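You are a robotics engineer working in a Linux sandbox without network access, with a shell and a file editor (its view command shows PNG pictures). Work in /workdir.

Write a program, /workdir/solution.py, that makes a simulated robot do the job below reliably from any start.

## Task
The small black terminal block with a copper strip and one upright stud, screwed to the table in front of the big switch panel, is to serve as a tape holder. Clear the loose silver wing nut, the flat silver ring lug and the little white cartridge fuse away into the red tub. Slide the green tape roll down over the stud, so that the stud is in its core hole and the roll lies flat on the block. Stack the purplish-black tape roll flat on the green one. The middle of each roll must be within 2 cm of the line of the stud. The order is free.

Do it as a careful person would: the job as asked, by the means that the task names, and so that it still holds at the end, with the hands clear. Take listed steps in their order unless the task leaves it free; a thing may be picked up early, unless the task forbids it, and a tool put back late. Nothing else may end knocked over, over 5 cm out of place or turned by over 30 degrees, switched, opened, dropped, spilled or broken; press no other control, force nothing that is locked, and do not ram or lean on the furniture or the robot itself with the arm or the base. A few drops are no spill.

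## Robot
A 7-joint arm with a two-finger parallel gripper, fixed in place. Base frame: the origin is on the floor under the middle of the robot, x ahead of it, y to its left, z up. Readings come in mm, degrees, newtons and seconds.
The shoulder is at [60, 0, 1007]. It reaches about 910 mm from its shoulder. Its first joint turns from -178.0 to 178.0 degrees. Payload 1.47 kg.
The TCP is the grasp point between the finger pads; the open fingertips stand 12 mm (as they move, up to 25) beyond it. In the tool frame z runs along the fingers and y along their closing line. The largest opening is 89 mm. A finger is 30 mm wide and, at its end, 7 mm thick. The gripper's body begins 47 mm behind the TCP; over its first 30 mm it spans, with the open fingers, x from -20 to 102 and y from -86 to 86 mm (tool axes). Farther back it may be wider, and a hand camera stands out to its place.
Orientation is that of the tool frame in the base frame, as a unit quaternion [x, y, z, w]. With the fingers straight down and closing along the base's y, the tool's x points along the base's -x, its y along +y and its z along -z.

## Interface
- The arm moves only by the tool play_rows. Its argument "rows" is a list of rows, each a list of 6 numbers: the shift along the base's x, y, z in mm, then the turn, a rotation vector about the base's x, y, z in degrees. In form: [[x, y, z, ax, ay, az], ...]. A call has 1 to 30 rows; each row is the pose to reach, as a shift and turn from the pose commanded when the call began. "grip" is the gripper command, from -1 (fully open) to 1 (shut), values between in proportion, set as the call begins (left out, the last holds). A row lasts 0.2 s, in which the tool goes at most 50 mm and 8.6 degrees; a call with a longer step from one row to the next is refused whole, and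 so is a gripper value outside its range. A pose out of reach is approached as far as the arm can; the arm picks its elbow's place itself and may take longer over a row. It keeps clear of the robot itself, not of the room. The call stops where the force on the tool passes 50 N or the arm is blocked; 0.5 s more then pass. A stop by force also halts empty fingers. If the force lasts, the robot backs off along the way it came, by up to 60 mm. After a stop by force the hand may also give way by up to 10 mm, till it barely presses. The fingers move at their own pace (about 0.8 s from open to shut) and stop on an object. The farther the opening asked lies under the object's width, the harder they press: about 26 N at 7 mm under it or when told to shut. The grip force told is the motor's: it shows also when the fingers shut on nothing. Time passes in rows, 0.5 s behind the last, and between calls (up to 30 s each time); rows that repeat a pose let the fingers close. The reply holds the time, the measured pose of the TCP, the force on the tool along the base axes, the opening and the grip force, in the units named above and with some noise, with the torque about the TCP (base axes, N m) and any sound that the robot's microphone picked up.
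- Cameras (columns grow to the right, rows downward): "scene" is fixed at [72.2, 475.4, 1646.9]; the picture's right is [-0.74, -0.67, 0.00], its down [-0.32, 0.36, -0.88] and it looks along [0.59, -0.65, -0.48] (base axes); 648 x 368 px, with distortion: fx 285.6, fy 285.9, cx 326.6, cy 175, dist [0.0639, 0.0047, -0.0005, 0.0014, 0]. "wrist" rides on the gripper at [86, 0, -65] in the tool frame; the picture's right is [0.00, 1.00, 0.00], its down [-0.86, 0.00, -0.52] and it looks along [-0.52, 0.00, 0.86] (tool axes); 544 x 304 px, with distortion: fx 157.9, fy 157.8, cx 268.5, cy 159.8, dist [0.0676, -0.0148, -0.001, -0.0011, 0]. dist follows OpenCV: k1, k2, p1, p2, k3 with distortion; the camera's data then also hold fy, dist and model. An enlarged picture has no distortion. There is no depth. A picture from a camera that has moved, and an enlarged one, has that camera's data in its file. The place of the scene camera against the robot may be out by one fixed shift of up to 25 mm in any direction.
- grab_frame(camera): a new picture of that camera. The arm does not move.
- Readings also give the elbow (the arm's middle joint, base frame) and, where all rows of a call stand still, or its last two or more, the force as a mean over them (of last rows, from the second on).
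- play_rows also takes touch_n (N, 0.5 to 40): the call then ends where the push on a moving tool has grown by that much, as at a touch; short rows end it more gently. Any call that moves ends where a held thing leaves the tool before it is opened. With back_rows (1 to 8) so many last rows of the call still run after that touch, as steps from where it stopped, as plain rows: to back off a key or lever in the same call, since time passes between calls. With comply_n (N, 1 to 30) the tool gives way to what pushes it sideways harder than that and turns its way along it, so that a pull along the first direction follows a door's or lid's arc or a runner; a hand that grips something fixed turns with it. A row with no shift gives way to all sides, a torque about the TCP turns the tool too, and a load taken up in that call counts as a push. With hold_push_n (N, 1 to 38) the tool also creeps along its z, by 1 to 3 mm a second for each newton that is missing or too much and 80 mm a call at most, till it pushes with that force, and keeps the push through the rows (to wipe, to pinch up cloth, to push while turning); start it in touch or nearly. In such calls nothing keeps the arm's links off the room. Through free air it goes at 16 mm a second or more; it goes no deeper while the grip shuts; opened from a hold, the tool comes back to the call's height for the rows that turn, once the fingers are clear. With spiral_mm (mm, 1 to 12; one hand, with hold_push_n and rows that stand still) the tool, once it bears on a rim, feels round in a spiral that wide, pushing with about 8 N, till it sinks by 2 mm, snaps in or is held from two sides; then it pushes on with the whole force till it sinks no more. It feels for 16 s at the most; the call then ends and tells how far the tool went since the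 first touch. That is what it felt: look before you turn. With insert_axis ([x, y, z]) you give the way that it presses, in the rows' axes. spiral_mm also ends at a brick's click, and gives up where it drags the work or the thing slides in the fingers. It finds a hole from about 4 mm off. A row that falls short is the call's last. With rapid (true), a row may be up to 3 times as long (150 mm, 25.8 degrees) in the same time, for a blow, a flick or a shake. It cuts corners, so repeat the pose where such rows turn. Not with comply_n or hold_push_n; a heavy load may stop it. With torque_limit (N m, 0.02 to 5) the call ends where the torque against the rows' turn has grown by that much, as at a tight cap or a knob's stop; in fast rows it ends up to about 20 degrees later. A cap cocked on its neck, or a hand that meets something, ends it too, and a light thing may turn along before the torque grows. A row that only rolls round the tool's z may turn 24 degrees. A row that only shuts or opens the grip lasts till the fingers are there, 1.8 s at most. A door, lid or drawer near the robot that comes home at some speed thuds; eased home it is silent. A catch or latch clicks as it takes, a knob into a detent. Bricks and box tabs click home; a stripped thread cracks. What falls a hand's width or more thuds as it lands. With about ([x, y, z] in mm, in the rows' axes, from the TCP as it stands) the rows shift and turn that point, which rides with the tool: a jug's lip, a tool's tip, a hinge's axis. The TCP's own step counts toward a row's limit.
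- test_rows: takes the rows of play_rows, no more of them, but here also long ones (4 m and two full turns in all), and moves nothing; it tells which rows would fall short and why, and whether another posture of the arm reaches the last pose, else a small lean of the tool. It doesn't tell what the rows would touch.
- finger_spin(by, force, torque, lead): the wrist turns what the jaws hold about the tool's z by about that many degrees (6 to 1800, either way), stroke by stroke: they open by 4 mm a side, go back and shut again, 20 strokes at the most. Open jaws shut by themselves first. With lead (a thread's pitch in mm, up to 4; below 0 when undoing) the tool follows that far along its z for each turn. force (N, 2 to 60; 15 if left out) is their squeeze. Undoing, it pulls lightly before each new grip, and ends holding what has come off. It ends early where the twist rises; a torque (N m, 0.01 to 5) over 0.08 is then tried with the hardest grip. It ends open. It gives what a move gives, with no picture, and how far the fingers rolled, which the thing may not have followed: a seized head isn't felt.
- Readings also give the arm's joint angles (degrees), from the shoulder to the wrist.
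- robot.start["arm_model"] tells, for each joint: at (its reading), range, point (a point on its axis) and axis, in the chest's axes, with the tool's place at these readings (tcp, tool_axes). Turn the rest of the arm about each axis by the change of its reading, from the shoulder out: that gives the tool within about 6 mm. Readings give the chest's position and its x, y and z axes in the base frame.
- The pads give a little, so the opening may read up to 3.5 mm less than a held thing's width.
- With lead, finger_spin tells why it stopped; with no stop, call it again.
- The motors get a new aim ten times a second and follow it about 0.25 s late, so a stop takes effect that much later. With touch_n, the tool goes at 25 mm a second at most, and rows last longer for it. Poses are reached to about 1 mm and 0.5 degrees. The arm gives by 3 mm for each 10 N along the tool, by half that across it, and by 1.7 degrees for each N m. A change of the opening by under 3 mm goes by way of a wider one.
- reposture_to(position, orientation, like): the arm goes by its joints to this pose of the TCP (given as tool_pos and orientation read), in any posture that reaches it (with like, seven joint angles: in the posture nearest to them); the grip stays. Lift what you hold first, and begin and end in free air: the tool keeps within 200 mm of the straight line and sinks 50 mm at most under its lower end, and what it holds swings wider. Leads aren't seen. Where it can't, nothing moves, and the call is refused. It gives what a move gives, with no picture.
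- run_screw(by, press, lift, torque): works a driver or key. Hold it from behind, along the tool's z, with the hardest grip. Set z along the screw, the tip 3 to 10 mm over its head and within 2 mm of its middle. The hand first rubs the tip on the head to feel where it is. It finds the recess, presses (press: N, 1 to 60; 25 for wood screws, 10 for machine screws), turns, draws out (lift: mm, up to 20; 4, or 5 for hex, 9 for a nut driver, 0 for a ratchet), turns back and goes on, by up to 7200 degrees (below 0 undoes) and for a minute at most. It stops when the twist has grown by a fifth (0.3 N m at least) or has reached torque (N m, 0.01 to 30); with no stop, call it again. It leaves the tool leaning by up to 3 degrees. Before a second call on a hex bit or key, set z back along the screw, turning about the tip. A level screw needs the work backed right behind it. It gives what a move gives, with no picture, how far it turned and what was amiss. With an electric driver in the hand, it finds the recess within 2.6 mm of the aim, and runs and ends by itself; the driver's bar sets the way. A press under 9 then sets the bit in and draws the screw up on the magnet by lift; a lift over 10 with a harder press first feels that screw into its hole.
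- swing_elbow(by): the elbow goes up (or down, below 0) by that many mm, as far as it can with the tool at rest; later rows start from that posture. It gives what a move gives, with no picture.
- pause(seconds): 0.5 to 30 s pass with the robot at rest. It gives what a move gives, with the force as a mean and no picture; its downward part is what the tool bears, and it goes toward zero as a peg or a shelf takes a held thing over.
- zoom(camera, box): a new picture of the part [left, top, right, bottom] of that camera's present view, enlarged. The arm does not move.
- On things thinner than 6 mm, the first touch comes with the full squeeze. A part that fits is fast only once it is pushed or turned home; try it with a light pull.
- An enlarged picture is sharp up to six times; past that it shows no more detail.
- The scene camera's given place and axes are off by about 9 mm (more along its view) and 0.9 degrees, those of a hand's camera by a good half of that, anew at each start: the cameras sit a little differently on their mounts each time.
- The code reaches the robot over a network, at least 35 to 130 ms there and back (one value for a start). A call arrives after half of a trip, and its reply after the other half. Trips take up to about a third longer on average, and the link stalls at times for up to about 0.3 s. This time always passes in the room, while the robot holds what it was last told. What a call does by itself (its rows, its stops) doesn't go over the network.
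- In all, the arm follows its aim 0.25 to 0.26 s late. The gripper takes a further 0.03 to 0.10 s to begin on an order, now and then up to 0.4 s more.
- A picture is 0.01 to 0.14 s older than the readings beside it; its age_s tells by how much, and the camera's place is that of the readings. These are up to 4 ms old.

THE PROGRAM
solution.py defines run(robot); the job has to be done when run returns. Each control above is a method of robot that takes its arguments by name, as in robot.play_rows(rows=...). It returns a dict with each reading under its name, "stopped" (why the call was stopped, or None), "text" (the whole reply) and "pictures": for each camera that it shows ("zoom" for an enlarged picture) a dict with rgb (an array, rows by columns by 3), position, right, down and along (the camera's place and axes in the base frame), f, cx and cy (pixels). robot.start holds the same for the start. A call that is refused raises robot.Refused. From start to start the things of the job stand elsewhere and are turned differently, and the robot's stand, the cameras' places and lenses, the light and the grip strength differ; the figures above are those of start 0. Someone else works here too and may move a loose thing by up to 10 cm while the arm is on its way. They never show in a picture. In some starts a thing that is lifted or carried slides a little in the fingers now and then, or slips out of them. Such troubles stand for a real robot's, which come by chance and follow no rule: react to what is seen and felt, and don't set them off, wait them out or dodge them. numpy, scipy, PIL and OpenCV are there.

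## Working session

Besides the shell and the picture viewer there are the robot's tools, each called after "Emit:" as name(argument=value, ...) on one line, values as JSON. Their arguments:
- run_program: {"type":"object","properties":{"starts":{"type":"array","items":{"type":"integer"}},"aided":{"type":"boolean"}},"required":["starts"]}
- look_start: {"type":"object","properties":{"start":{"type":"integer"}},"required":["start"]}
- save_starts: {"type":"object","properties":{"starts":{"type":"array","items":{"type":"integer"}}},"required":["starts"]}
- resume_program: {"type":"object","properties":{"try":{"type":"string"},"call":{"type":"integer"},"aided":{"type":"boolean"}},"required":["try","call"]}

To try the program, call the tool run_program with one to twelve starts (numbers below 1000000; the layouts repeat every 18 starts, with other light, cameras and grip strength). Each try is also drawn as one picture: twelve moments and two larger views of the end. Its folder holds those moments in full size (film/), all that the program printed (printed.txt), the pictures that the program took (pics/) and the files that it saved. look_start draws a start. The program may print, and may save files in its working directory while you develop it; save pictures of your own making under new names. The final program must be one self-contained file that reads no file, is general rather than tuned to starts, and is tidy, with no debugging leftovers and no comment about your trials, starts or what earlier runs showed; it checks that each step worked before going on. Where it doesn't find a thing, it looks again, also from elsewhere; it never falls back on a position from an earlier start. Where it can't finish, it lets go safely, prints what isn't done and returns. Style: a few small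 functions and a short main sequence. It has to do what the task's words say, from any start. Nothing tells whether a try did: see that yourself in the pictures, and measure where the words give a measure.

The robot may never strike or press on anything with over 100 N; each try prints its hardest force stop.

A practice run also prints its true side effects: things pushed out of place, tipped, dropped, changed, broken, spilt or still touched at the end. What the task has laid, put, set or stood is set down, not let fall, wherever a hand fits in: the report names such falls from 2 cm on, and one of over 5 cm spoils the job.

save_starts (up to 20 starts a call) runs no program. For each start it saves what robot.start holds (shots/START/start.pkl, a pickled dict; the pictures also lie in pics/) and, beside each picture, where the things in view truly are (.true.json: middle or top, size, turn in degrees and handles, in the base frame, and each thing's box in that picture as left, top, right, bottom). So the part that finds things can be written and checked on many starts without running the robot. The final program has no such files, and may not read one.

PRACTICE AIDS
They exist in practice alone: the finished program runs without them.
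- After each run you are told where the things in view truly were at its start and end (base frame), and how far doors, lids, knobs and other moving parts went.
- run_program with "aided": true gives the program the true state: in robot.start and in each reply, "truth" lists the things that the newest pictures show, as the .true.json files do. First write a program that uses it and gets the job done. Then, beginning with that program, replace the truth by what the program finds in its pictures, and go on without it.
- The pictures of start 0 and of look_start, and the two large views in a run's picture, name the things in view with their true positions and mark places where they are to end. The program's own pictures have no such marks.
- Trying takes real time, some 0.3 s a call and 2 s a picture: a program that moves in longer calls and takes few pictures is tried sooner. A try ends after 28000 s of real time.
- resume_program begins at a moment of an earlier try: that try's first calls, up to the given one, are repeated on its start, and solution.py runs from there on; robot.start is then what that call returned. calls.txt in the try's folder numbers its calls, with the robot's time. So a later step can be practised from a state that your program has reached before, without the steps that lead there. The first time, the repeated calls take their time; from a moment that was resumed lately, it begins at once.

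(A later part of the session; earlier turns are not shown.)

```bash
cd /workdir/runs/003_start0; ls . pics film; cut -c1-420 printed.txt | grep -v -e '^chest' -e '^torque' -e '^elbow' -e '^grip_force' -e '^force' | head -230; head -20 calls.txt | cut -c1-200
```

```text
.:
calls.txt
film
film.png
pics
printed.txt
solution.py

film:
00_0s.png
01_6s.png
02_14s.png
03_20s.png
04_26s.png
05_32s.png
06_32s.png
07_38s.png
08_44s.png
09_50s.png
10_57s.png
11_60s.png

pics:
000_scene.json
000_scene.png
000_wrist.json
000_wrist.png
002_wrist.json
002_wrist.png
003_zoom.json
003_zoom.png
004_zoom.json
004_zoom.png
005_zoom.json
005_zoom.png
006_zoom.json
006_zoom.png
009_zoom.json
009_zoom.png
010_zoom.json
010_zoom.png
012_zoom.json
012_zoom.png
[{'name': 'wing nut', 'centre': [495.0, -14.0, 949.0], 'size': [42.0, 16.0, 18.0], 'yaw': 114.0, 'tilt': 0, 'foot_top_z': [940.0, 958.0]}, {'name': 'dead cell tub', 'centre': [483.0, -314.0, 962.0], 'size': [50.0, 85.0, 45.0], 'yaw': 42.0, 'tilt': 0, 'foot_top_z': [940.0, 985.0]}, {'name': 'ring lug', 'centre': [581.0, -188.0, 943.0], 'size': [45.0, 18.0, 6.0], 'yaw': 60.0, 'tilt': 0, 'foot_top_z': [940.0, 946.0]}, {
t: 3.7
tool_pos: [499.9, -100.0, 1199.7]
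orientation: [1.0, 0.001, -0.001, 0.001]
gripper_width: 89.0
joint angles: [0.1, 0.9, -13.0, 77.1, 0.1, 102.2, -13.0]
dict_keys(['stopped', 'text', 't', 'tool_pos', 'orientation', 'force', 'torque', 'gripper_width', 'grip_force', 'joint angles', 'elbow', 'chest position', 'chest axes', 'truth', 'pictures'])
taken
dict_keys(['stopped', 'text', 'taken', 'truth', 'pictures'])
2.08 times; it has an f, cx and cy of its own
{'position': array([ 587.9,  -99.9, 1264.6]), 'right': array([ 0.0013, -1.    ,  0.001 ]), 'down': array([-8.558e-01, -6.000e-04,  5.173e-01]), 'along': array([-0.5173, -0.0015, -0.8558]), 'f': 328.3, 'cx': 264.6, 'cy': 316.6, 'age_s': 0.056, 'rgb': (307, 544, 3)}
1.05 times; it has an f, cx and cy of its own
{'position': array([ 588. ,  -99.8, 1264.7]), 'right': array([ 8.e-04, -1.e+00,  9.e-04]), 'down': array([-8.559e-01, -3.000e-04,  5.172e-01]), 'along': array([-0.5172, -0.0012, -0.8559]), 'f': 166.3, 'cx': 265.4, 'cy': 160.3, 'age_s': 0.032, 'rgb': (307, 544, 3)}
3.17 times; it has an f, cx and cy of its own
{'position': array([ 588. ,  -99.7, 1264.7]), 'right': array([ 8.e-04, -1.e+00,  8.e-04]), 'down': array([-8.559e-01, -3.000e-04,  5.171e-01]), 'along': array([-0.5171, -0.0012, -0.8559]), 'f': 500.7, 'cx': 329.3, 'cy': 337.8, 'age_s': 0.032, 'rgb': (307, 544, 3)}
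3.43 times; it has an f, cx and cy of its own
{'position': array([  72.2,  475.4, 1646.9]), 'right': array([-0.7423, -0.6701,  0.    ]), 'down': array([-0.3215,  0.3561, -0.8774]), 'along': array([ 0.588 , -0.6513, -0.4798]), 'f': 978.2, 'cx': 312.8, 'cy': -50.9, 'age_s': 0.091, 'rgb': (372, 648, 3)}
go [ 560  -80 1200] [559.1, -80.4, 1200.1] [1.5, -11.6, -10.9, 99.7, 2.3, 67.1, -9.8] None 89.0 []
t: 5.8
tool_pos: [559.1, -80.4, 1200.1]
orientation: [0.976, -0.003, 0.217, -0.003]
gripper_width: 89.0
joint angles: [1.5, -11.6, -10.9, 99.7, 2.3, 67.1, -9.8]
joints allow a turn about the tool's z of: [190.0, -170.0]
go [ 670  -20 1100] [669.5, -20.8, 1099.8] [4.3, 10.1, -7.3, 89.7, 2.5, 60.2, -3.6] None 89.0 []
[{'name': 'wing nut', 'centre': [495.0, -14.0, 949.0], 'size': [42.0, 16.0, 18.0], 'yaw': 114.0, 'tilt': 0, 'foot_top_z': [940.0, 958.0]}, {'name': 'dead cell tub', 'centre': [483.0, -314.0, 962.0], 'size': [50.0, 85.0, 45.0], 'yaw': 42.0, 'tilt': 0, 'foot_top_z': [940.0, 985.0]}, {'name': 'ring lug', 'centre': [581.0, -188.0, 943.0], 'size': [45.0, 18.0, 6.0], 'yaw': 60.0, 'tilt': 0, 'foot_top_z': [940.0, 946.0]}, {
700 0 every row is in reach
700 10 every row is in reach
700 20 every row is in reach
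700 30 every row is in reach
740 0 every row is in reach
740 10 every row is in reach
740 20 every row is in reach
740 30 every row is in reach
760 0 would fall short: row 1 (row 1: the arm is stretched; short by 11.0 mm and 1.0 degrees; no clear posture reaches the last pose from here; it does with the tool turned by [0.0, -15.0, 0.0] degrees about the base axes)
760 10 every row is in reach
760 20 every row is in reach
760 30 every row is in reach
780 0 would fall short: row 1 (row 1: the arm is stretched; short by 33.0 mm and 4.0 degrees; no clear posture reaches the last pose from here; it does with the tool turned by [21.0, -21.0, 0.0] degrees about the base axes)
780 10 every row is in reach
780 20 every row is in reach
780 30 every row is in reach
800 0 would fall short: row 1 (row 1: the arm is stretched; short by 53.0 mm and 6.0 degrees; no clear posture reaches the last pose from here; it does with the tool turned by [0.0, -30.0, 0.0] degrees about the base axes)
800 10 every row is in reach
800 20 every row is in reach
800 30 every row is in reach
820 0 would fall short: row 1 (row 1: the arm is stretched; short by 71.0 mm and 7.0 degrees; no clear posture reaches the last pose from here; it does with the tool turned by [0.0, -30.0, 0.0] degrees about the base axes)
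820 10 would fall short: row 1 (row 1: the arm is stretched; short by 29.0 mm and 1.0 degrees; no clear posture reaches the last pose from here; it does with the tool turned by [21.0, -21.0, 4.0] degrees about the base axes)
820 20 every row is in reach
820 30 every row is in reach
dict_keys(['stopped', 'text', 'every row is in reach', 'truth', 'pictures'])
go [ 450 -450 1100] [449.8, -449.0, 1101.6] [-32.7, 30.4, -28.0, 56.1, 13.8, 96.5, -10.8] None 89.0 []
go [ 560 -430 1000] [562.7, -429.4, 999.1] [-29.1, 45.0, -24.0, 49.2, 16.6, 88.4, -2.1] None 89.0 []
go [ 560 -430  975] [559.8, -430.5, 975.2] [-27.8, 43.3, -24.2, 56.2, 16.3, 83.2, -2.9] None 89.0 []
go [ 560 -430  940] [559.9, -429.7, 952.1] [-27.0, 42.8, -24.1, 60.9, 16.4, 79.1, -3.3] stopped in row 7: the force on the tool changed by as much as was asked; the commanded pose now lies on the row's line, as far along as the tool got 89.0 []
-1 t: 19.9
tool_pos: [559.9, -429.7, 952.1]
orientation: [0.924, -0.382, 0.001, 0.001]
gripper_width: 89.0
joint angles: [-27.0, 42.8, -24.1, 60.9, 16.4, 79.1, -3.3]
joints allow a turn about the tool's z of: [190.0, -180.0]
stopped in row 7: the force on the tool changed by as much as was asked; the commanded pose now lies on the row's line, as far along as the tool got
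[559.8, -430.0, 952.2] [0.3, 1.0, 0.6]
go [ 560 -430  975] [559.6, -431.3, 975.3] [-28.5, 43.7, -23.7, 55.3, 16.5, 83.8, -3.0] None 89.0 []
go [ 560 -430  975] [560.7, -429.1, 974.3] [-28.1, 43.5, -23.7, 55.8, 16.4, 83.6, -2.8] None 66.7 []
go [ 560 -430  940] [559.7, -430.0, 959.6] [-27.5, 43.3, -23.8, 58.7, 16.1, 81.0, -3.0] stopped in row 5: the force on the tool changed by as much as was asked; the commanded pose now lies on the row's line, as far along as the tool got 66.7 []
-0.5 t: 27.2
tool_pos: [559.7, -430.0, 959.6]
orientation: [0.924, -0.383, -0.002, 0.001]
gripper_width: 66.7
joint angles: [-27.5, 43.3, -23.8, 58.7, 16.1, 81.0, -3.0]
joints allow a turn about the tool's z of: [190.0, -180.0]
stopped in row 5: the force on the tool changed by as much as was asked; the commanded pose now lies on the row's line, as far along as the tool got
[559.8, -429.9, 959.7] [-0.3, 0.3, 1.0]
go [ 560 -430  975] [559.9, -428.8, 976.5] [-28.1, 43.0, -23.7, 56.4, 16.2, 83.3, -2.8] None 66.7 []
go [ 560 -430  975] [560.7, -429.5, 973.7] [-28.2, 43.6, -23.6, 55.7, 16.2, 83.6, -2.7] None 44.9 []
go [ 560 -430  940] [560.1, -430.5, 963.5] [-28.0, 43.5, -23.5, 57.5, 16.1, 81.9, -2.9] stopped in row 4: the force on the tool changed by as much as was asked; the commanded pose now lies on the row's line, as far along as the tool got 44.9 []
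0 t: 33.2
tool_pos: [560.1, -430.5, 963.5]
orientation: [0.924, -0.382, -0.002, -0.001]
gripper_width: 44.9
joint angles: [-28.0, 43.5, -23.5, 57.5, 16.1, 81.9, -2.9]
joints allow a turn about the tool's z of: [190.0, -180.0]
stopped in row 4: the force on the tool changed by as much as was asked; the commanded pose now lies on the row's line, as far along as the tool got
[560.1, -430.6, 963.5] [-0.9, 0.3, 0.1]
go [ 560 -430  975] [559.5, -430.1, 975.1] [-28.0, 42.9, -23.6, 56.8, 15.9, 82.8, -2.8] None 44.9 []
go [ 560 -430  975] [559.8, -430.0, 975.3] [-28.4, 43.6, -23.5, 55.4, 16.0, 83.9, -2.7] None 30.7 []
go [ 560 -430  940] [559.7, -429.9, 965.0] [-28.1, 43.5, -23.3, 57.3, 16.0, 82.2, -2.9] stopped in row 5: the force on the tool changed by as much as was asked; the commanded pose now lies on the row's line, as far along as the tool got 30.7 []
0.3 t: 39.1
tool_pos: [559.7, -429.9, 965.0]
orientation: [0.924, -0.382, -0.002, -0.001]
gripper_width: 30.7
joint angles: [-28.1, 43.5, -23.3, 57.3, 16.0, 82.2, -2.9]
joints allow a turn about the tool's z of: [190.0, -180.0]
stopped in row 5: the force on the tool changed by as much as was asked; the commanded pose now lies on the row's line, as far along as the tool got
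[558.9, -430.6, 964.9] [0.0, -1.1, -0.2]
go [ 560 -430  975] [560.7, -429.0, 974.7] [-28.0, 43.0, -23.5, 56.7, 15.9, 82.9, -2.1] None 30.7 []
go [ 560 -430  975] [559.8, -429.7, 974.9] [-28.1, 42.9, -23.4, 56.7, 15.8, 82.8, -2.7] None 17.8 []
go [ 560 -430  940] [560.2, -430.2, 965.2] [-28.2, 43.4, -23.2, 57.5, 15.9, 81.9, -2.8] stopped in row 4: the force on the tool changed by as much as was asked; the commanded pose now lies on the row's line, as far along as the tool got 17.8 []
0.6 t: 45.4
tool_pos: [560.2, -430.2, 965.2]
orientation: [0.924, -0.382, -0.001, 0.0]
gripper_width: 17.8
joint angles: [-28.2, 43.4, -23.2, 57.5, 15.9, 81.9, -2.8]
joints allow a turn about the tool's z of: [190.0, -180.0]
stopped in row 4: the force on the tool changed by as much as was asked; the commanded pose now lies on the row's line, as far along as the tool got
[560.2, -430.3, 965.2] [-0.6, 0.6, 0.5]
go [ 560 -430  975] [560.2, -429.4, 974.4] [-28.2, 43.4, -23.3, 55.8, 15.4, 83.5, -2.4] None 17.8 []
go [ 560 -430  975] [559.5, -430.0, 976.5] [-28.5, 43.4, -23.1, 55.6, 15.8, 83.7, -2.6] None 10.2 []
go [ 560 -430  940] [560.2, -430.4, 965.0] [-28.3, 43.5, -23.0, 57.3, 15.8, 82.0, -2.8] stopped in row 5: the force on the tool changed by as much as was asked; the commanded pose now lies on the row's line, as far along as the tool got 9.9 []
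0.8 t: 51.8
tool_pos: [560.2, -430.4, 965.0]
orientation: [0.924, -0.382, -0.001, 0.0]
gripper_width: 9.9
joint angles: [-28.3, 43.5, -23.0, 57.3, 15.8, 82.0, -2.8]
joints allow a turn about the tool's z of: [190.0, -180.0]
stopped in row 5: the force on the tool changed by as much as was asked; the commanded pose now lies on the row's line, as far along as the tool got
[559.6, -431.0, 965.5] [-0.2, -0.8, 0.4]
go [ 560 -430  975] [560.4, -430.1, 973.8] [-28.6, 43.5, -22.9, 55.7, 15.7, 83.5, -2.6] None 10.0 []
go [ 560 -430  975] [560.2, -429.5, 975.2] [-28.3, 42.9, -23.1, 56.6, 15.7, 82.9, -2.3] None 1.7 []
go [ 560 -430  940] [560.3, -429.0, 964.7] [-28.0, 42.8, -23.0, 58.5, 15.6, 81.2, -2.4] stopped in row 5: the force on the tool changed by as much as was asked; the commanded pose now lies on the row's line, as far along as the tool got 1.7 []
0.95 t: 58.2
tool_pos: [560.3, -429.0, 964.7]
orientation: [0.923, -0.385, 0.001, 0.0]
gripper_width: 1.7
joint angles: [-28.0, 42.8, -23.0, 58.5, 15.6, 81.2, -2.4]
joints allow a turn about the tool's z of: [190.0, -180.0]
stopped in row 5: the force on the tool changed by as much as was asked; the commanded pose now lies on the row's line, as far along as the tool got
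[560.4, -429.1, 964.7] [1.0, 0.2, -0.2]
go [ 560 -430  975] [559.6, -429.6, 973.8] [-28.4, 42.8, -22.9, 57.1, 15.5, 82.6, -2.8] None 1.7 []
1 3.7 s reposture_to
2 3.8 s grab_frame
3 3.9 s zoom
4 4.0 s zoom
5 4.1 s zoom
6 4.2 s zoom
7 5.8 s play_rows
8 5.9 s zoom
9 6.0 s zoom
10 8.2 s play_rows
11 8.3 s zoom
12 8.4 s test_rows
13 8.5 s test_rows
14 8.6 s test_rows
15 8.7 s test_rows
16 8.8 s test_rows
17 8.9 s test_rows
18 9.0 s test_rows
19 9.1 s test_rows
20 9.2 s test_rows
```

View /workdir/runs/003_start0/film.png

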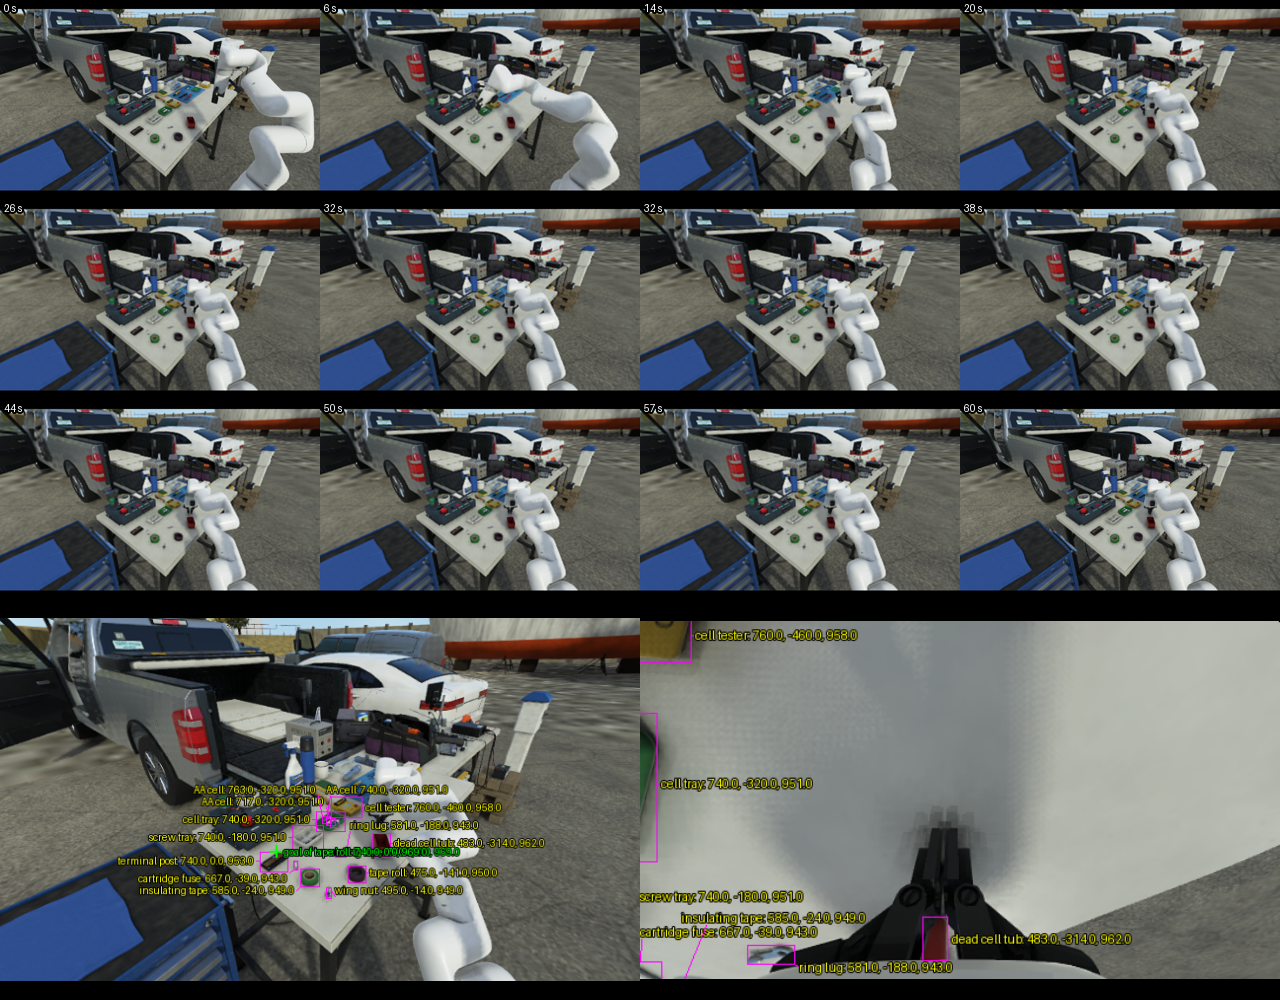

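```bash
cd /workdir; cat > mont.py <<'E'
import cv2,sys,numpy as np
def mont(ims,cols,scale=1,out='/tmp/m.png',labels=None):
    ims=[cv2.imread(i) if isinstance(i,str) else i for i in ims]
    ims=[cv2.cvtColor(i,cv2.COLOR_GRAY2BGR) if i.ndim==2 else i for i in ims]
    ims=[cv2.resize(i,None,fx=scale,fy=scale,interpolation=cv2.INTER_CUBIC if scale>1 else cv2.INTER_AREA) for i in ims]
    h=max(i.shape[0] for i in ims)+2;w=max(i.shape[1] for i in ims)+2
    rows=-(-len(ims)//cols); M=np.zeros((rows*h,cols*w,3),np.uint8)
    for k,i in enumerate(ims):
        y,x=k//cols*h,k%cols*w; M[y:y+i.shape[0],x:x+i.shape[1]]=i
        if labels: cv2.putText(M,str(labels[k]),(x+3,y+13),0,0.42,(0,0,0),3);cv2.putText(M,str(labels[k]),(x+3,y+13),0,0.42,(0,255,255),1)
    cv2.imwrite(out,M)
if __name__=='__main__':
    mont(sys.argv[3:],int(sys.argv[1]),float(sys.argv[2]),labels=[a.split('/')[-1] for a in sys.argv[3:]])
E
cd runs/003_start0/pics; python3 /workdir/mont.py 2 1.4 002_wrist.png 004_zoom.png 003_zoom.png 005_zoom.png 006_zoom.png 009_zoom.png 010_zoom.png 012_zoom.png; cat 012_zoom.json
```

```text
{"position": [729.7, -20.4, 1190.2], "right": [0.0027, -1.0, -0.0], "down": [-0.9819, -0.0027, 0.1892], "along": [-0.1892, -0.0005, -0.9819], "f": 262.5, "cx": 266.1, "cy": 207.7, "age_s": 0.054}
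```

View /tmp/m.png

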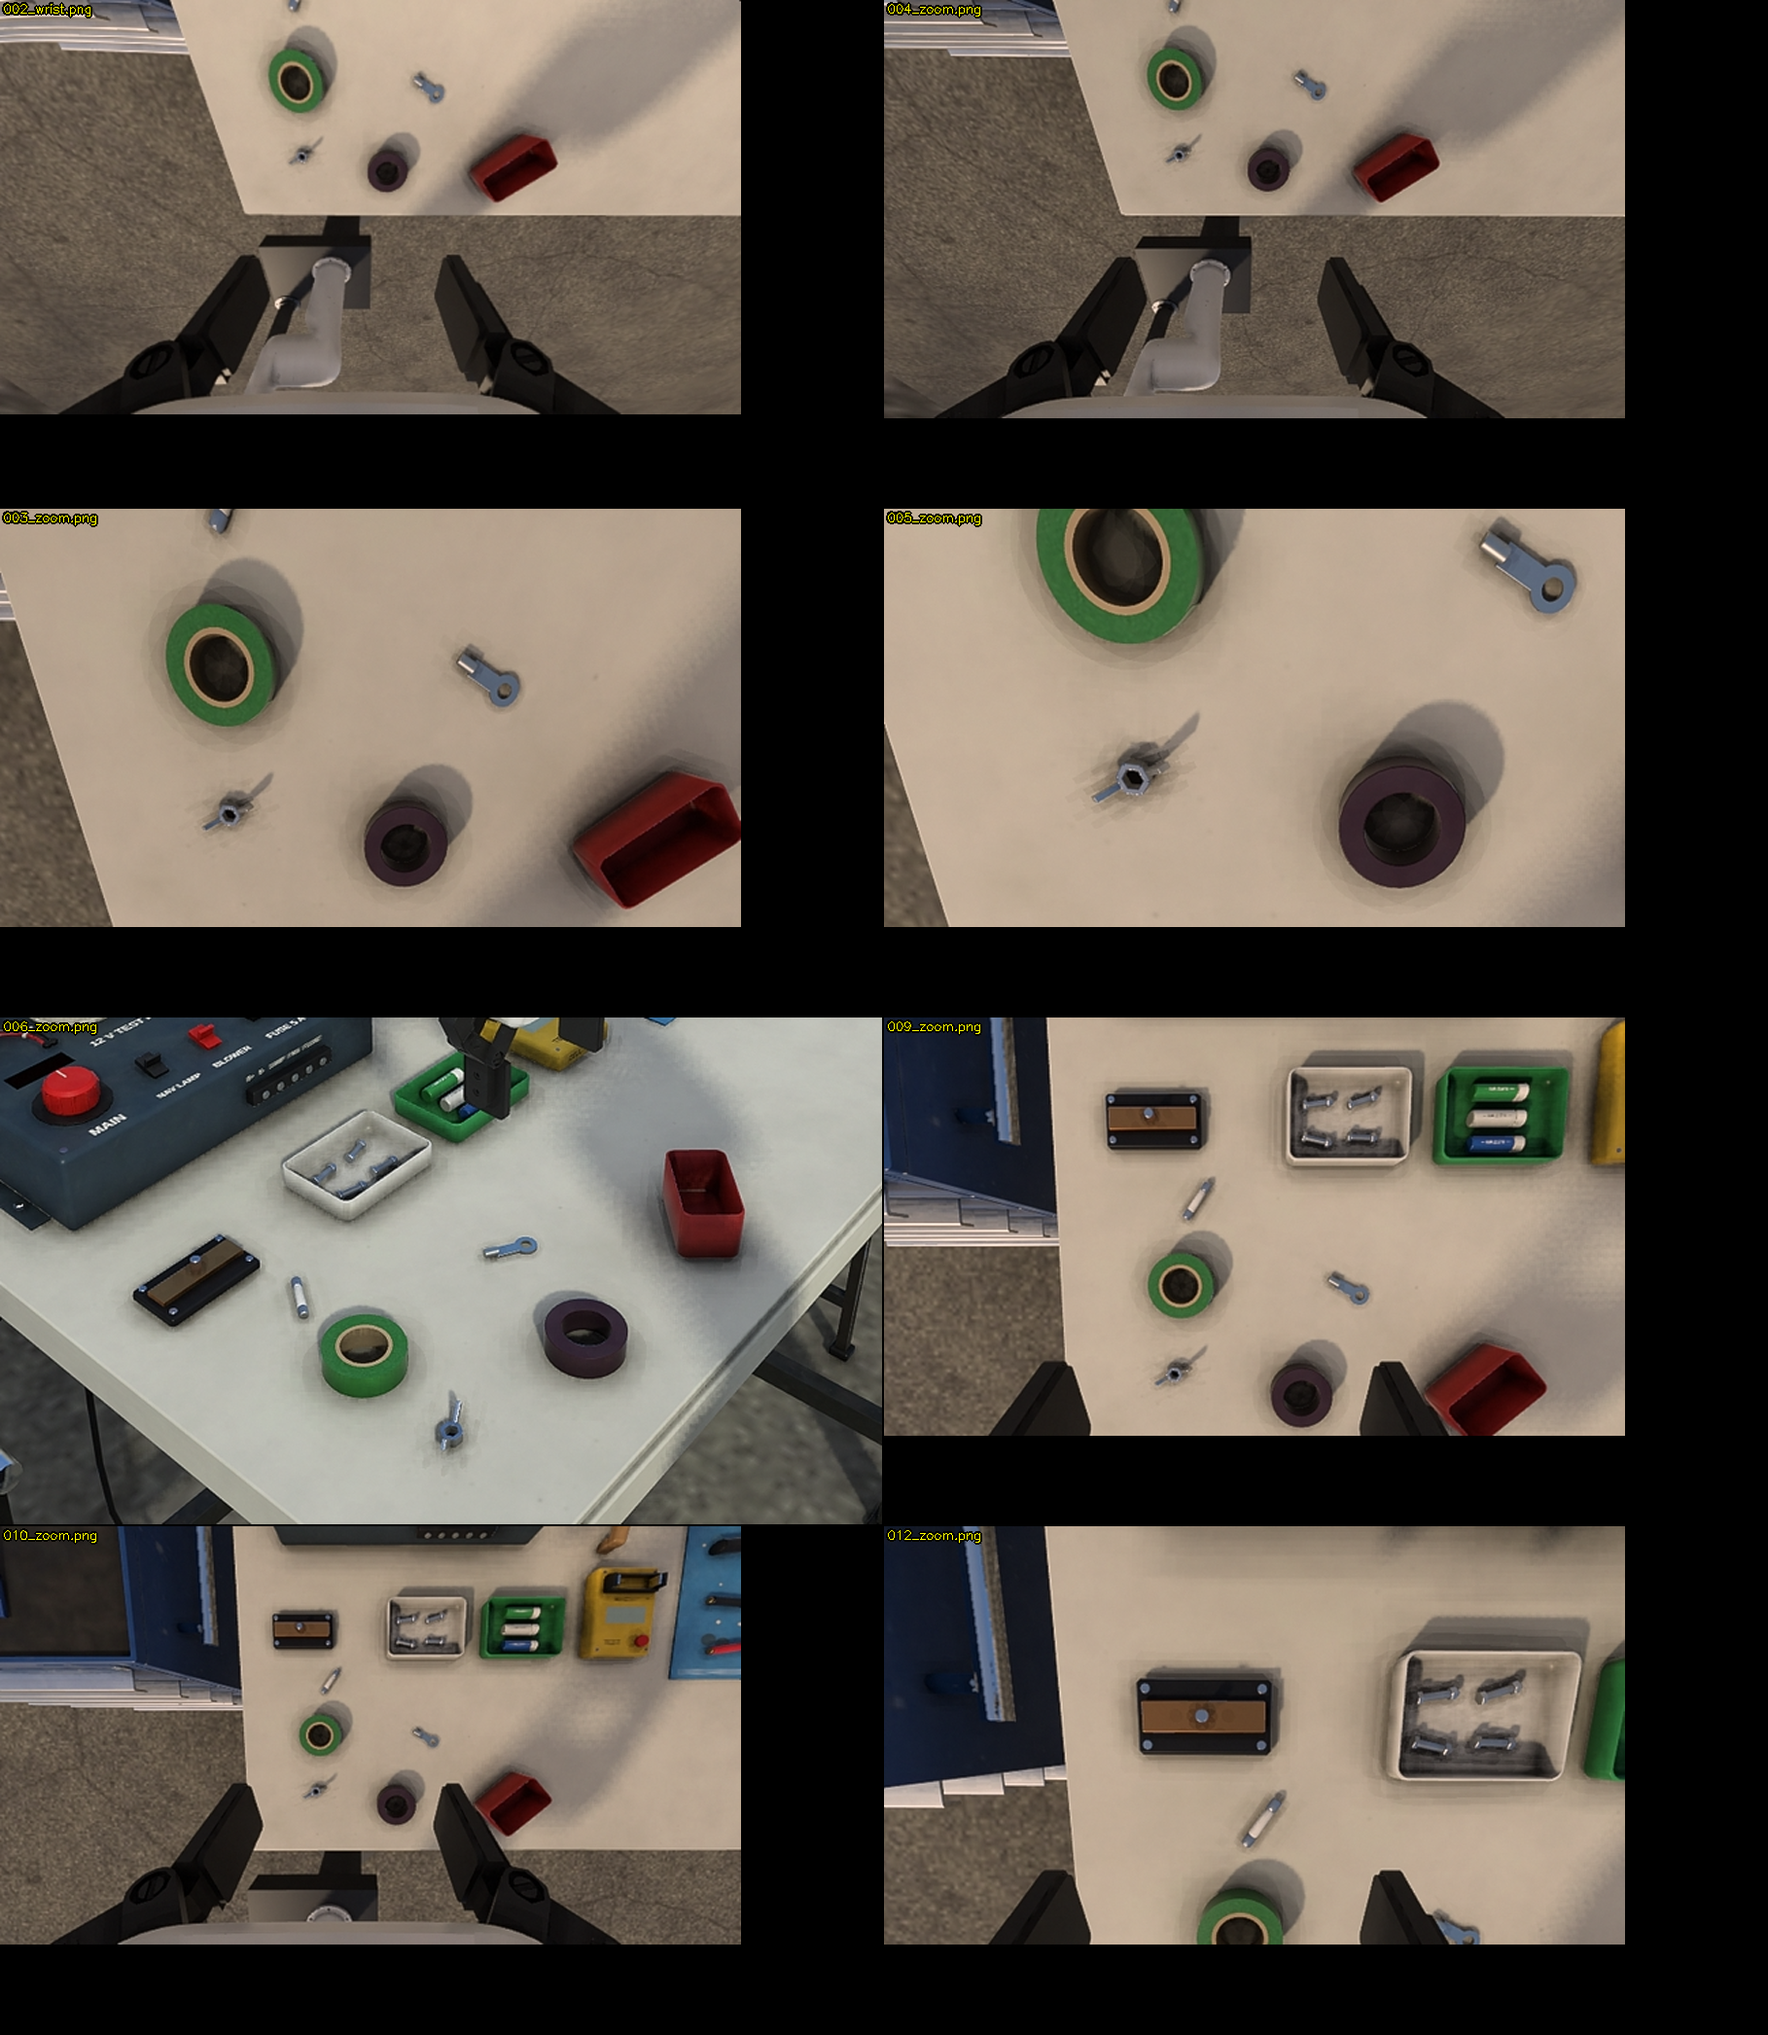

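```bash
mkdir -p /workdir/dev; cd /workdir/dev; cat > base.py <<'E'
import numpy as np, pickle, time, cv2
from scipy.spatial.transform import Rotation as Rot
SH = np.array([60., 0, 1007])
def down(yaw, lean=0, az=None):
    R = Rot.from_euler('z', yaw, degrees=True) * Rot.from_euler('x', 180, degrees=True)
    a = np.radians(yaw if az is None else az)
    return Rot.from_rotvec(np.radians(lean) * np.array([np.sin(a), -np.cos(a), 0])) * R
def azim(p): return np.degrees(np.arctan2(p[1], p[0] - 60))
def polar(r, a, z): return np.array([60 + r * np.cos(np.radians(a)), r * np.sin(np.radians(a)), z])
class Arm:
    def __init__(s, robot):
        s.r = robot; s.last = robot.start; s.log = []; s.truth = {}; s.note(robot.start)
        w = robot.start['pictures']['wrist']; s.raw = w
        s.cp = s.R.inv().apply(w['position'] - s.p)
        s.cR = s.R.inv().as_matrix() @ np.array([w['right'], w['down'], w['along']]).T
    def note(s, r):
        for t in r.get('truth', []): s.truth[t['name']] = t
    @property
    def p(s): return np.array(s.last['tool_pos'])
    @property
    def R(s): return Rot.from_quat(s.last['orientation'])
    def rows(s, p, R, step=45):
        d = np.array(p) - s.p; w = (R * s.R.inv()).as_rotvec(degrees=True)
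        n = int(max(1, np.ceil(np.linalg.norm(d) / step), np.ceil(np.linalg.norm(w) / 8)))
        return [list(map(float, np.r_[d, w] * (k + 1) / n)) for k in range(n)]
    def go(s, p, R=None, step=45, hold=1, **k):
        R = s.R if R is None else R
        rows = s.rows(p, R, step)
        s.last = s.r.play_rows(rows=(rows + rows[-1:] * hold)[:30], **k)
        s.say('go %s' % np.round(p, 1)); return s.last
    def say(s, m):
        l = s.last
        print(m, l['tool_pos'], l['joint angles'], 'w', l['gripper_width'], l['grip_force'], 'F', l['force'], (l['stopped'] or '')[:90], [t for t in l['text'].split('\n') if ':' not in t or 'sound' in t or 'heard' in t])
    def grip(s, w):
        s.last = s.r.play_rows(rows=[[0] * 6], grip=float(np.clip(1 - 2 * w / 89, -1, 1))); s.say('grip %s' % w)
    def repose(s, p, R):
        a = azim(p); x = R.apply([1, 0, 0]); rel = (np.degrees(np.arctan2(x[1], x[0])) - a + 180) % 360 - 180
        s.last = s.r.reposture_to(position=list(map(float, p)), orientation=list(R.as_quat()), like=[a, 0, 0, 90, 0, 90, -rel]); s.say('repose')
    def zoom(s, tag, box, camera='wrist'):
        r = s.r.zoom(camera=camera, box=[float(b) for b in box]); s.note(r)
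        s.log.append(dict(tag=tag, pic=r['pictures']['zoom'], p=s.p, q=s.R.as_quat(), w=s.last['gripper_width'], truth=r.get('truth')))
    def zoom_at(s, tag, P, half):
        c = s.p + s.R.apply(s.cp); v = (s.R.as_matrix() @ s.cR).T @ (np.array(P) - c)
        u = np.array([s.raw['cx'], s.raw['cy']]) + s.raw['f'] * v[:2] / v[2]; h = s.raw['f'] * half / v[2]
        s.zoom(tag, np.clip([u[0] - h, u[1] - h, u[0] + h, u[1] + h], 0, [544, 304, 544, 304]))
    def cam_to(s, c, R, **k): return s.go(np.array(c) - R.apply(s.cp), R, **k)
    def save(s): pickle.dump(dict(log=s.log, truth=s.truth, start=s.r.start), open('log.pkl', 'wb'))
E
cat > e1.py <<'E'
def run(robot):
    a = Arm(robot); sc = robot.start['pictures']['scene']
    c = sc['position']; P = c + sc['along'] * 330 + sc['down'] * (-40); print(P, sc['along'])
    ya = np.degrees(np.arctan2(sc['along'][1], sc['along'][0]))
    pitch = np.degrees(np.arcsin(-sc['along'][2]))
    a.repose([450, -250, 1280], down(-30))
    def shot(tag):
        v = np.array([sc['right'], sc['down'], sc['along']]) @ (a.p + a.R.apply([0, 0, -50]) - c); u = np.array([sc['cx'], sc['cy']]) + sc['f'] * v[:2] / v[2]; h = sc['f'] * 95 / v[2]
        a.zoom(tag, np.clip([u[0] - h, u[1] - h, u[0] + h, u[1] + h], 0, [648, 368, 648, 368]), 'scene')
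    a.go(P, down(ya, -pitch, ya)); shot('x89')
    a.grip(45); shot('x45'); a.grip(18); shot('x18')
    a.go(P, down(ya - 90, -pitch, ya)); shot('y18')
    a.grip(89); shot('y89')
    a.repose([450, -100, 1200], down(-10, 10))
    for n in ['wing nut', 'ring lug', 'cartridge fuse', 'terminal post', 'insulating tape', 'tape roll', 'dead cell tub']:
        t = a.truth[n]; T = np.array(t['centre']); az = azim(T); half = max(t['size']) * 0.62
        a.cam_to(T + [0, 0, 190], down(az, 20)); a.zoom_at(n, T, half)
        a.cam_to(T + polar(-150, az, 190) - [60, 0, 0], down(az, 35)); a.zoom_at(n, T, half)
    a.save()
E
cat base.py e1.py > ../solution.py
```

```text
(no output)
```

Emit:
run_program(starts=[7], aided=true)

```text
start 7: the program ran to its end; ended at 36 s after 40 calls; force stops 0; side effects: none; picture: runs/004_start7/film.png
truly, at the start (base frame, mm): wing nut middle [625.0, -371.0, 949.0], turned -24.0 degrees; dead cell tub middle [540.0, -248.0, 962.0], turned -41.0 degrees; ring lug middle [519.0, -59.0, 943.0], turned 146.0 degrees; cartridge fuse middle [746.0, -129.0, 943.0], turned 126.0 degrees; insulating tape middle [667.0, -78.0, 949.0], turned -21.0 degrees; terminal post middle [790.0, -50.0, 953.0], turned -90.0 degrees; tape roll middle [500.0, -141.0, 950.0], turned -85.0 degrees
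truly, at the end (base frame, mm): wing nut middle [625.0, -371.0, 949.0], turned -24.0 degrees; dead cell tub middle [540.0, -248.0, 962.0], turned -41.0 degrees; ring lug middle [519.0, -59.0, 943.0], turned 146.0 degrees; cartridge fuse middle [746.0, -129.0, 943.0], turned 126.0 degrees; insulating tape middle [667.0, -78.0, 949.0], turned -21.0 degrees; terminal post middle [790.0, -50.0, 953.0], turned -90.0 degrees; tape roll middle [500.0, -141.0, 950.0], turned -85.0 degrees; machine screw middle [772.0, -204.0, 948.0], turned -102.0 degrees; machine screw middle [774.0, -246.0, 948.0], turned -92.0 degrees; screw tray middle [790.0, -230.0, 951.0], turned -90.0 degrees; machine screw middle [805.0, -204.0, 948.0], turned -82.0 degrees
truly, parts that move: test key slides from 0 (shut) to 3 (open) mm: -0 at the start, -0 to -0 on the way, -0 at the end; nav lamp switch turns from -15 (shut) to 15 (open) degrees: -15 at the start, -15 to -15 on the way, -15 at the end; main switch turns from 0 (shut) to 90 (open) degrees: 0 at the start, 0 to 0 on the way, 0 at the end; blower switch turns from -15 (shut) to 15 (open) degrees: -15 at the start, -15 to -15 on the way, -15 at the end
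-0.2]  []
go [ 495.5 -427.7 1397.7] [449.8, -250.2, 1279.7] [-32.6, 23.9, -0.1, 27.9, -0.1, 128.3, -3.1] w 89.0 0.0 F [0.8, -1.1, 0.3]  []
grip 45 [449.8, -250.2, 1279.7] [-32.6, 23.9, -0.1, 27.9, -0.1, 128.3, -3.2] w 45.1 0.1 F [-0.8, -0.5, -0.8]  []
grip 18 [449.8, -250.2, 1279.7] [-32.6, 23.9, -0.1, 27.9, -0.1, 128.3, -3.2] w 18.1 0.0 F [-1.2, 0.6, -0.3]  []
go [ 495.5 -427.7 1397.7] [449.7, -251.5, 1279.8] [-32.8, 24.4, -0.1, 26.9, 0.0, 128.7, -3.3] w 18.1 0.2 F [-0.2, -0.3, -0.1]  []
grip 89 [449.7, -251.4, 1279.8] [-32.7, 24.4, -0.1, 26.9, -0.1, 128.7, -3.3] w 88.7 0.2 F [-0.1, -0.4, -0.2]  []
repose [449.8, -99.7, 1199.4] [-14.6, -18.3, -0.3, 99.7, 0.9, 88.7, -4.7] w 88.7 0.1 F [0.2, 0.2, -0.2]  []
go [ 576.3 -340.2 1048.8] [578.0, -340.0, 1049.9] [-23.7, 12.4, -10.7, 94.9, 3.3, 52.9, -2.3] w 88.7 0.0 F [-0.1, 0.3, 1.1]  []
go [ 472.  -271.7 1037. ] [471.4, -271.0, 1036.6] [-23.7, -19.2, -9.5, 139.2, -6.7, 25.0, 4.7] w 88.7 0.1 F [0.7, -0.1, 0.3]  []
go [ 461.7  -52.6 1042.8] [460.0, -53.7, 1041.9] [-7.8, -30.2, 0.1, 139.4, 0.3, 50.7, -0.7] w 88.7 0.0 F [0.6, -0.5, -0.7]  []
go [ 338.   -36.7 1031. ] [339.2, -37.4, 1031.2] [-7.8, -74.7, 0.1, 168.4, 0.3, 51.3, -0.3] w 88.7 0.0 F [-0.1, 0.6, 0.5]  []
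go [ 689.2 -119.3 1042.8] [689.8, -118.7, 1042.7] [-8.9, 16.7, -2.1, 90.0, 1.1, 53.2, -0.7] w 88.7 0.1 F [-0.6, -0.3, 0.5]  []
go [ 566.6  -96.3 1031. ] [565.0, -97.5, 1033.7] [-8.6, -14.5, -2.3, 135.7, -1.4, 23.9, 0.8] w 88.7 0.0 F [-0.4, -0.3, -0.2]  []
go [ 732.4  -47.1 1052.8] [735.0, -44.4, 1054.3] [-4.4, 24.6, 0.9, 76.7, -0.7, 58.7, 0.4] w 88.7 0.0 F [0.2, -0.7, -0.5]  []
go [ 608.   -38.5 1041. ] [607.3, -41.3, 1037.1] [-5.2, -8.0, 0.8, 128.9, 0.6, 24.0, -0.8] w 88.7 0.1 F [-0.3, 0.0, 0.6]  []
go [ 609.7  -71.6 1048.8] [608.9, -71.3, 1048.4] [-6.7, -0.4, -0.8, 110.6, 0.4, 50.1, -0.4] w 88.7 0.1 F [0.5, -0.1, -0.7]  []
go [ 486.   -55.8 1037. ] [486.3, -56.8, 1037.7] [-8.4, -32.8, 0.8, 149.8, 0.7, 27.8, -0.8] w 88.7 0.1 F [0.5, 0.1, 0.1]  []
go [ 444.8 -124.4 1049.8] [443.0, -123.0, 1049.3] [-14.8, -30.4, -2.5, 138.1, -1.9, 52.4, 1.6] w 88.7 0.1 F [-0.3, -1.2, 0.4]  []
go [ 326.   -86.3 1038. ] [328.9, -85.1, 1037.4] [-15.5, -74.5, -1.6, 167.5, -2.8, 51.8, 2.0] w 88.7 0.1 F [0.1, 0.2, 0.1]  []
go [ 488.3 -222.4 1061.8] [486.2, -225.1, 1061.2] [-18.9, -14.6, -8.2, 123.1, -2.8, 51.7, 1.8] w 88.7 0.0 F [0.0, -0.1, 0.3]  []
go [ 377.5 -165.2 1050. ] [375.1, -163.6, 1051.0] [-21.8, -52.5, -5.1, 158.0, -7.4, 39.3, 5.3] w 88.7 0.1 F [-0.8, -0.2, -0.2]  []
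```

```bash
cd /workdir/runs/004_start7; ls . pics | tr '\n' ' '; python3 - <<'E'
import pickle,sys;sys.path.insert(0,'/workdir')
from mont import mont
L=pickle.load(open('log.pkl','rb'))['log']
mont([l['pic']['rgb'][:,110:434,::-1].copy() for l in L[5:]],4,1.4,labels=[l['tag']+' f=%d'%l['pic']['f'] for l in L[5:]])
E
```

```text
.: calls.txt film film.png log.pkl pics printed.txt solution.py  pics: 000_scene.json 000_scene.png 000_wrist.json 000_wrist.png 003_zoom.json 003_zoom.png 006_zoom.json 006_zoom.png 008_zoom.json 008_zoom.png 010_zoom.json 010_zoom.png 012_zoom.json 012_zoom.png 016_zoom.json 016_zoom.png 018_zoom.json 018_zoom.png 021_zoom.json 021_zoom.png 023_zoom.json 023_zoom.png 025_zoom.json 025_zoom.png 028_zoom.json 028_zoom.png 030_zoom.json 030_zoom.png 032_zoom.json 032_zoom.png 034_zoom.json 034_zoom.png 037_zoom.json 037_zoom.png 039_zoom.json 039_zoom.png 041_zoom.json 041_zoom.png 043_zoom.json 043_zoom.png 046_zoom.json 046_zoom.png 
```

View /tmp/m.png

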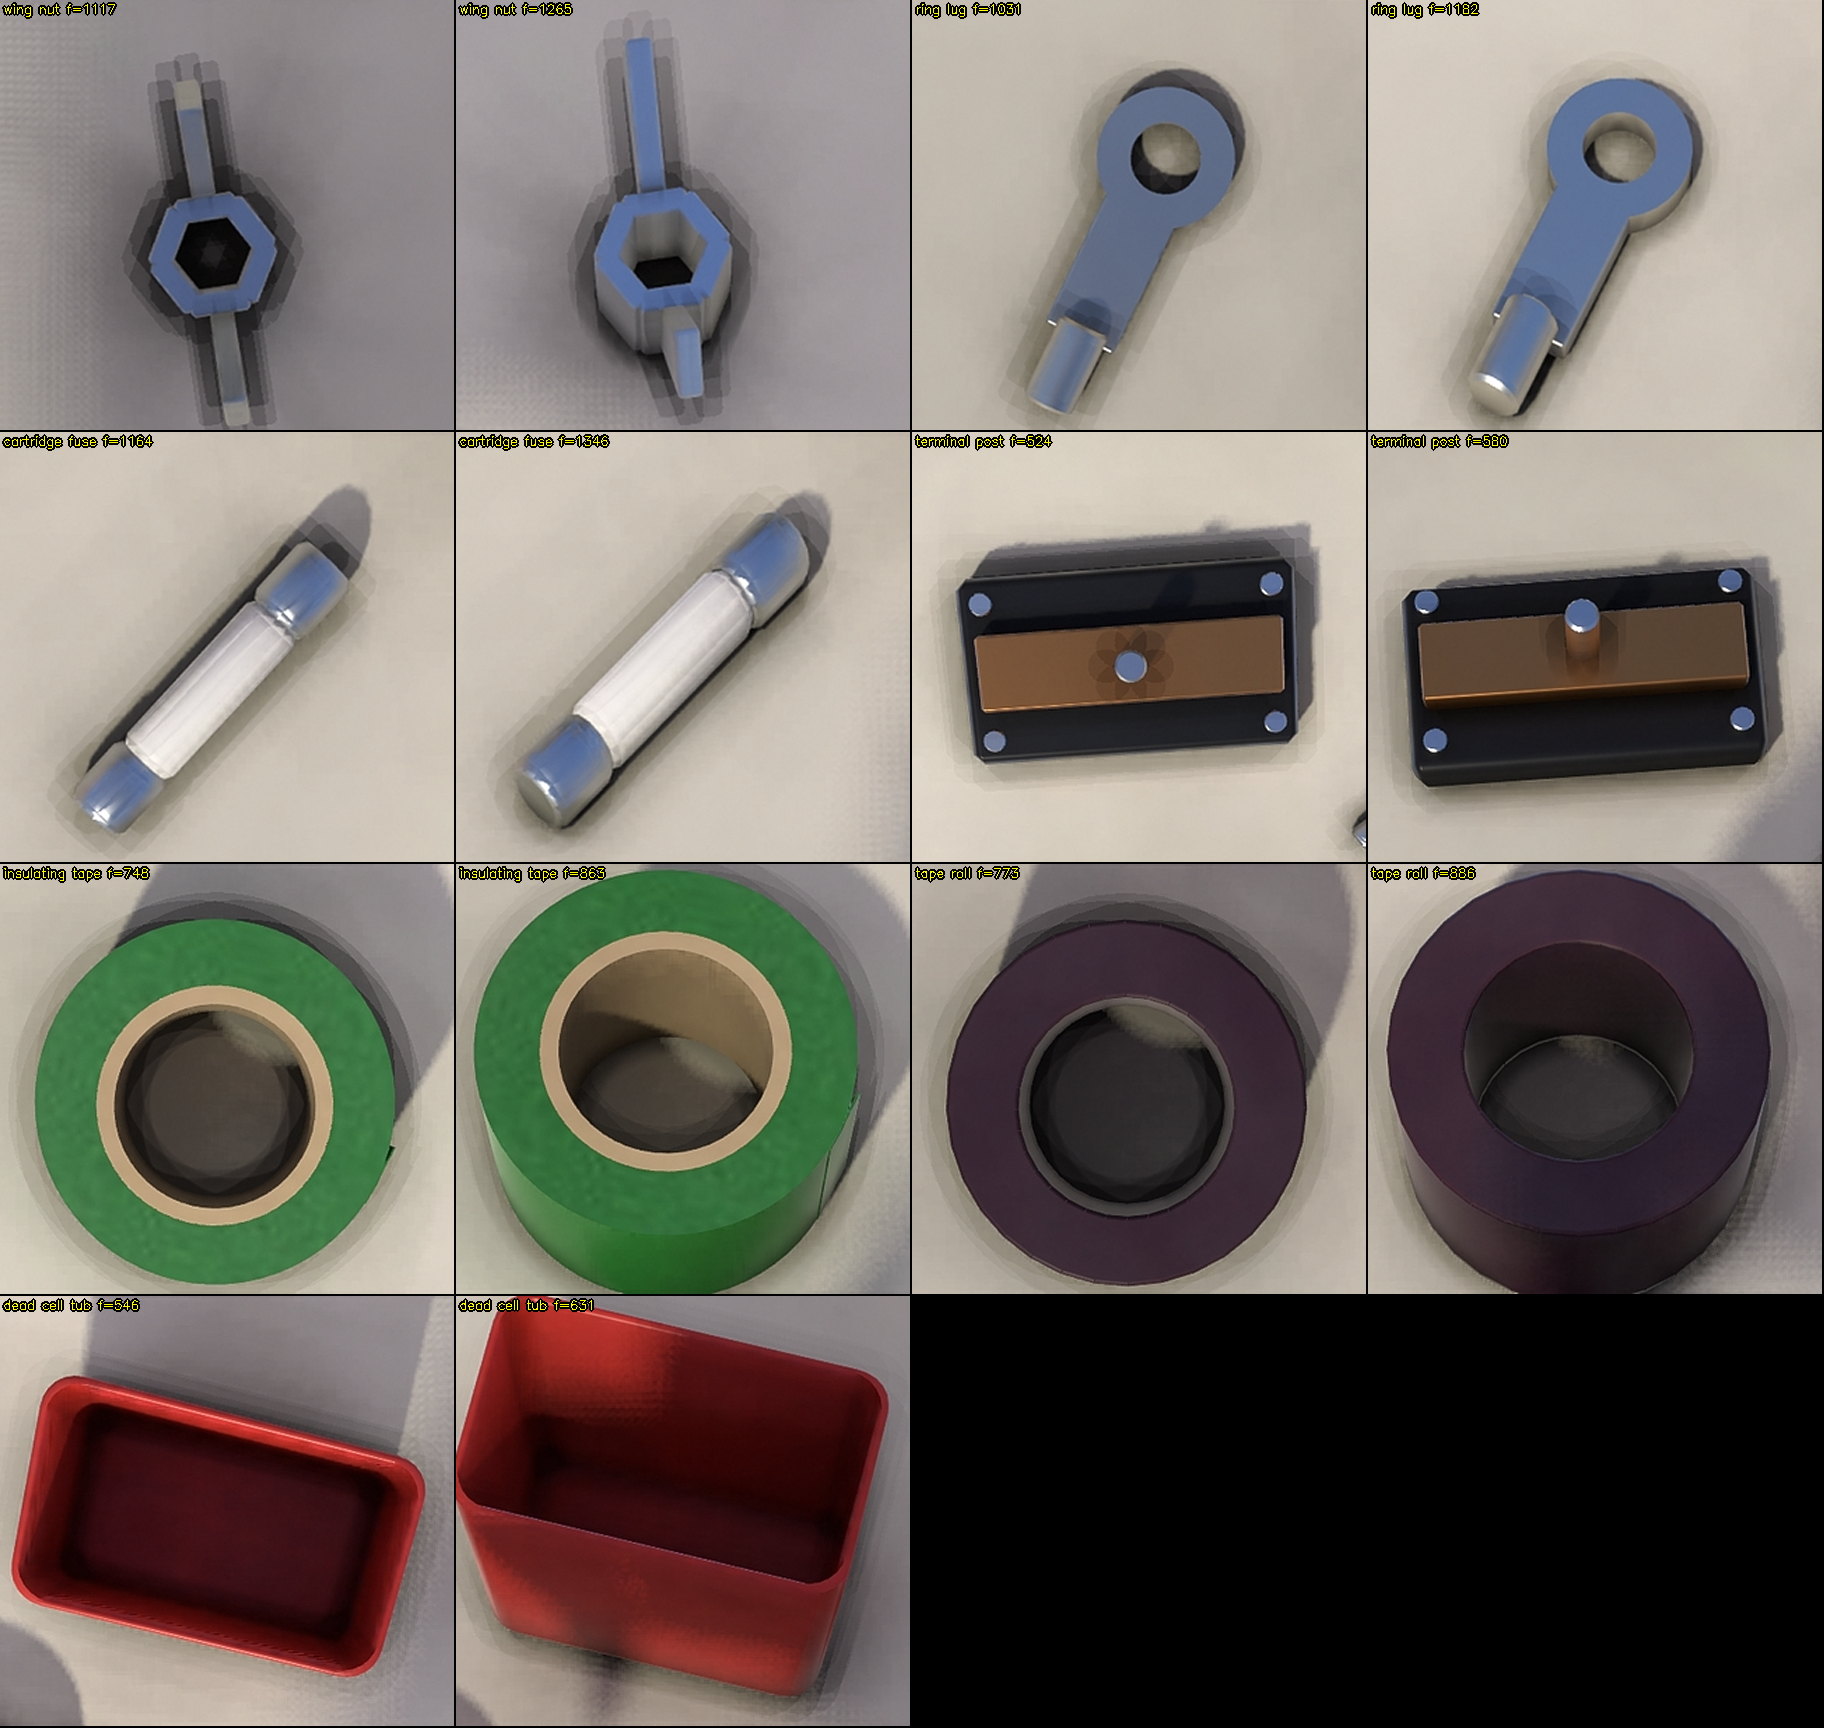

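```bash
cd /workdir/dev; cat > e1.py <<'E'
def run(robot):
    a = Arm(robot); sc = robot.start['pictures']['scene']
    c = sc['position']; P = np.array([c[0] + 25, c[1] - 25, 1300.]); az = azim(P)
    a.repose(polar(500, az, 1200), down(az, 30))
    def shot(tag):
        v = np.array([sc['right'], sc['down'], sc['along']]) @ (a.p + a.R.apply([0, 0, -40]) - c); u = np.array([sc['cx'], sc['cy']]) + sc['f'] * v[:2] / v[2]; h = sc['f'] * 95 / v[2]
        a.zoom(tag, np.clip([u[0] - h, u[1] - h, u[0] + h, u[1] + h], 0, [648, 368, 648, 368]), 'scene')
    R = down(az, 90)
    a.go(P, R); a.go(P, R * Rot.from_euler('z', 85, degrees=True)); shot('y89'); a.grip(18); shot('y18')
    a.go(P, R * Rot.from_euler('z', 172, degrees=True)); shot('x18'); a.grip(45); shot('x45'); a.grip(89); shot('x89')
    a.save()
E
cat base.py e1.py > ../solution.py
```

```text
(no output)
```

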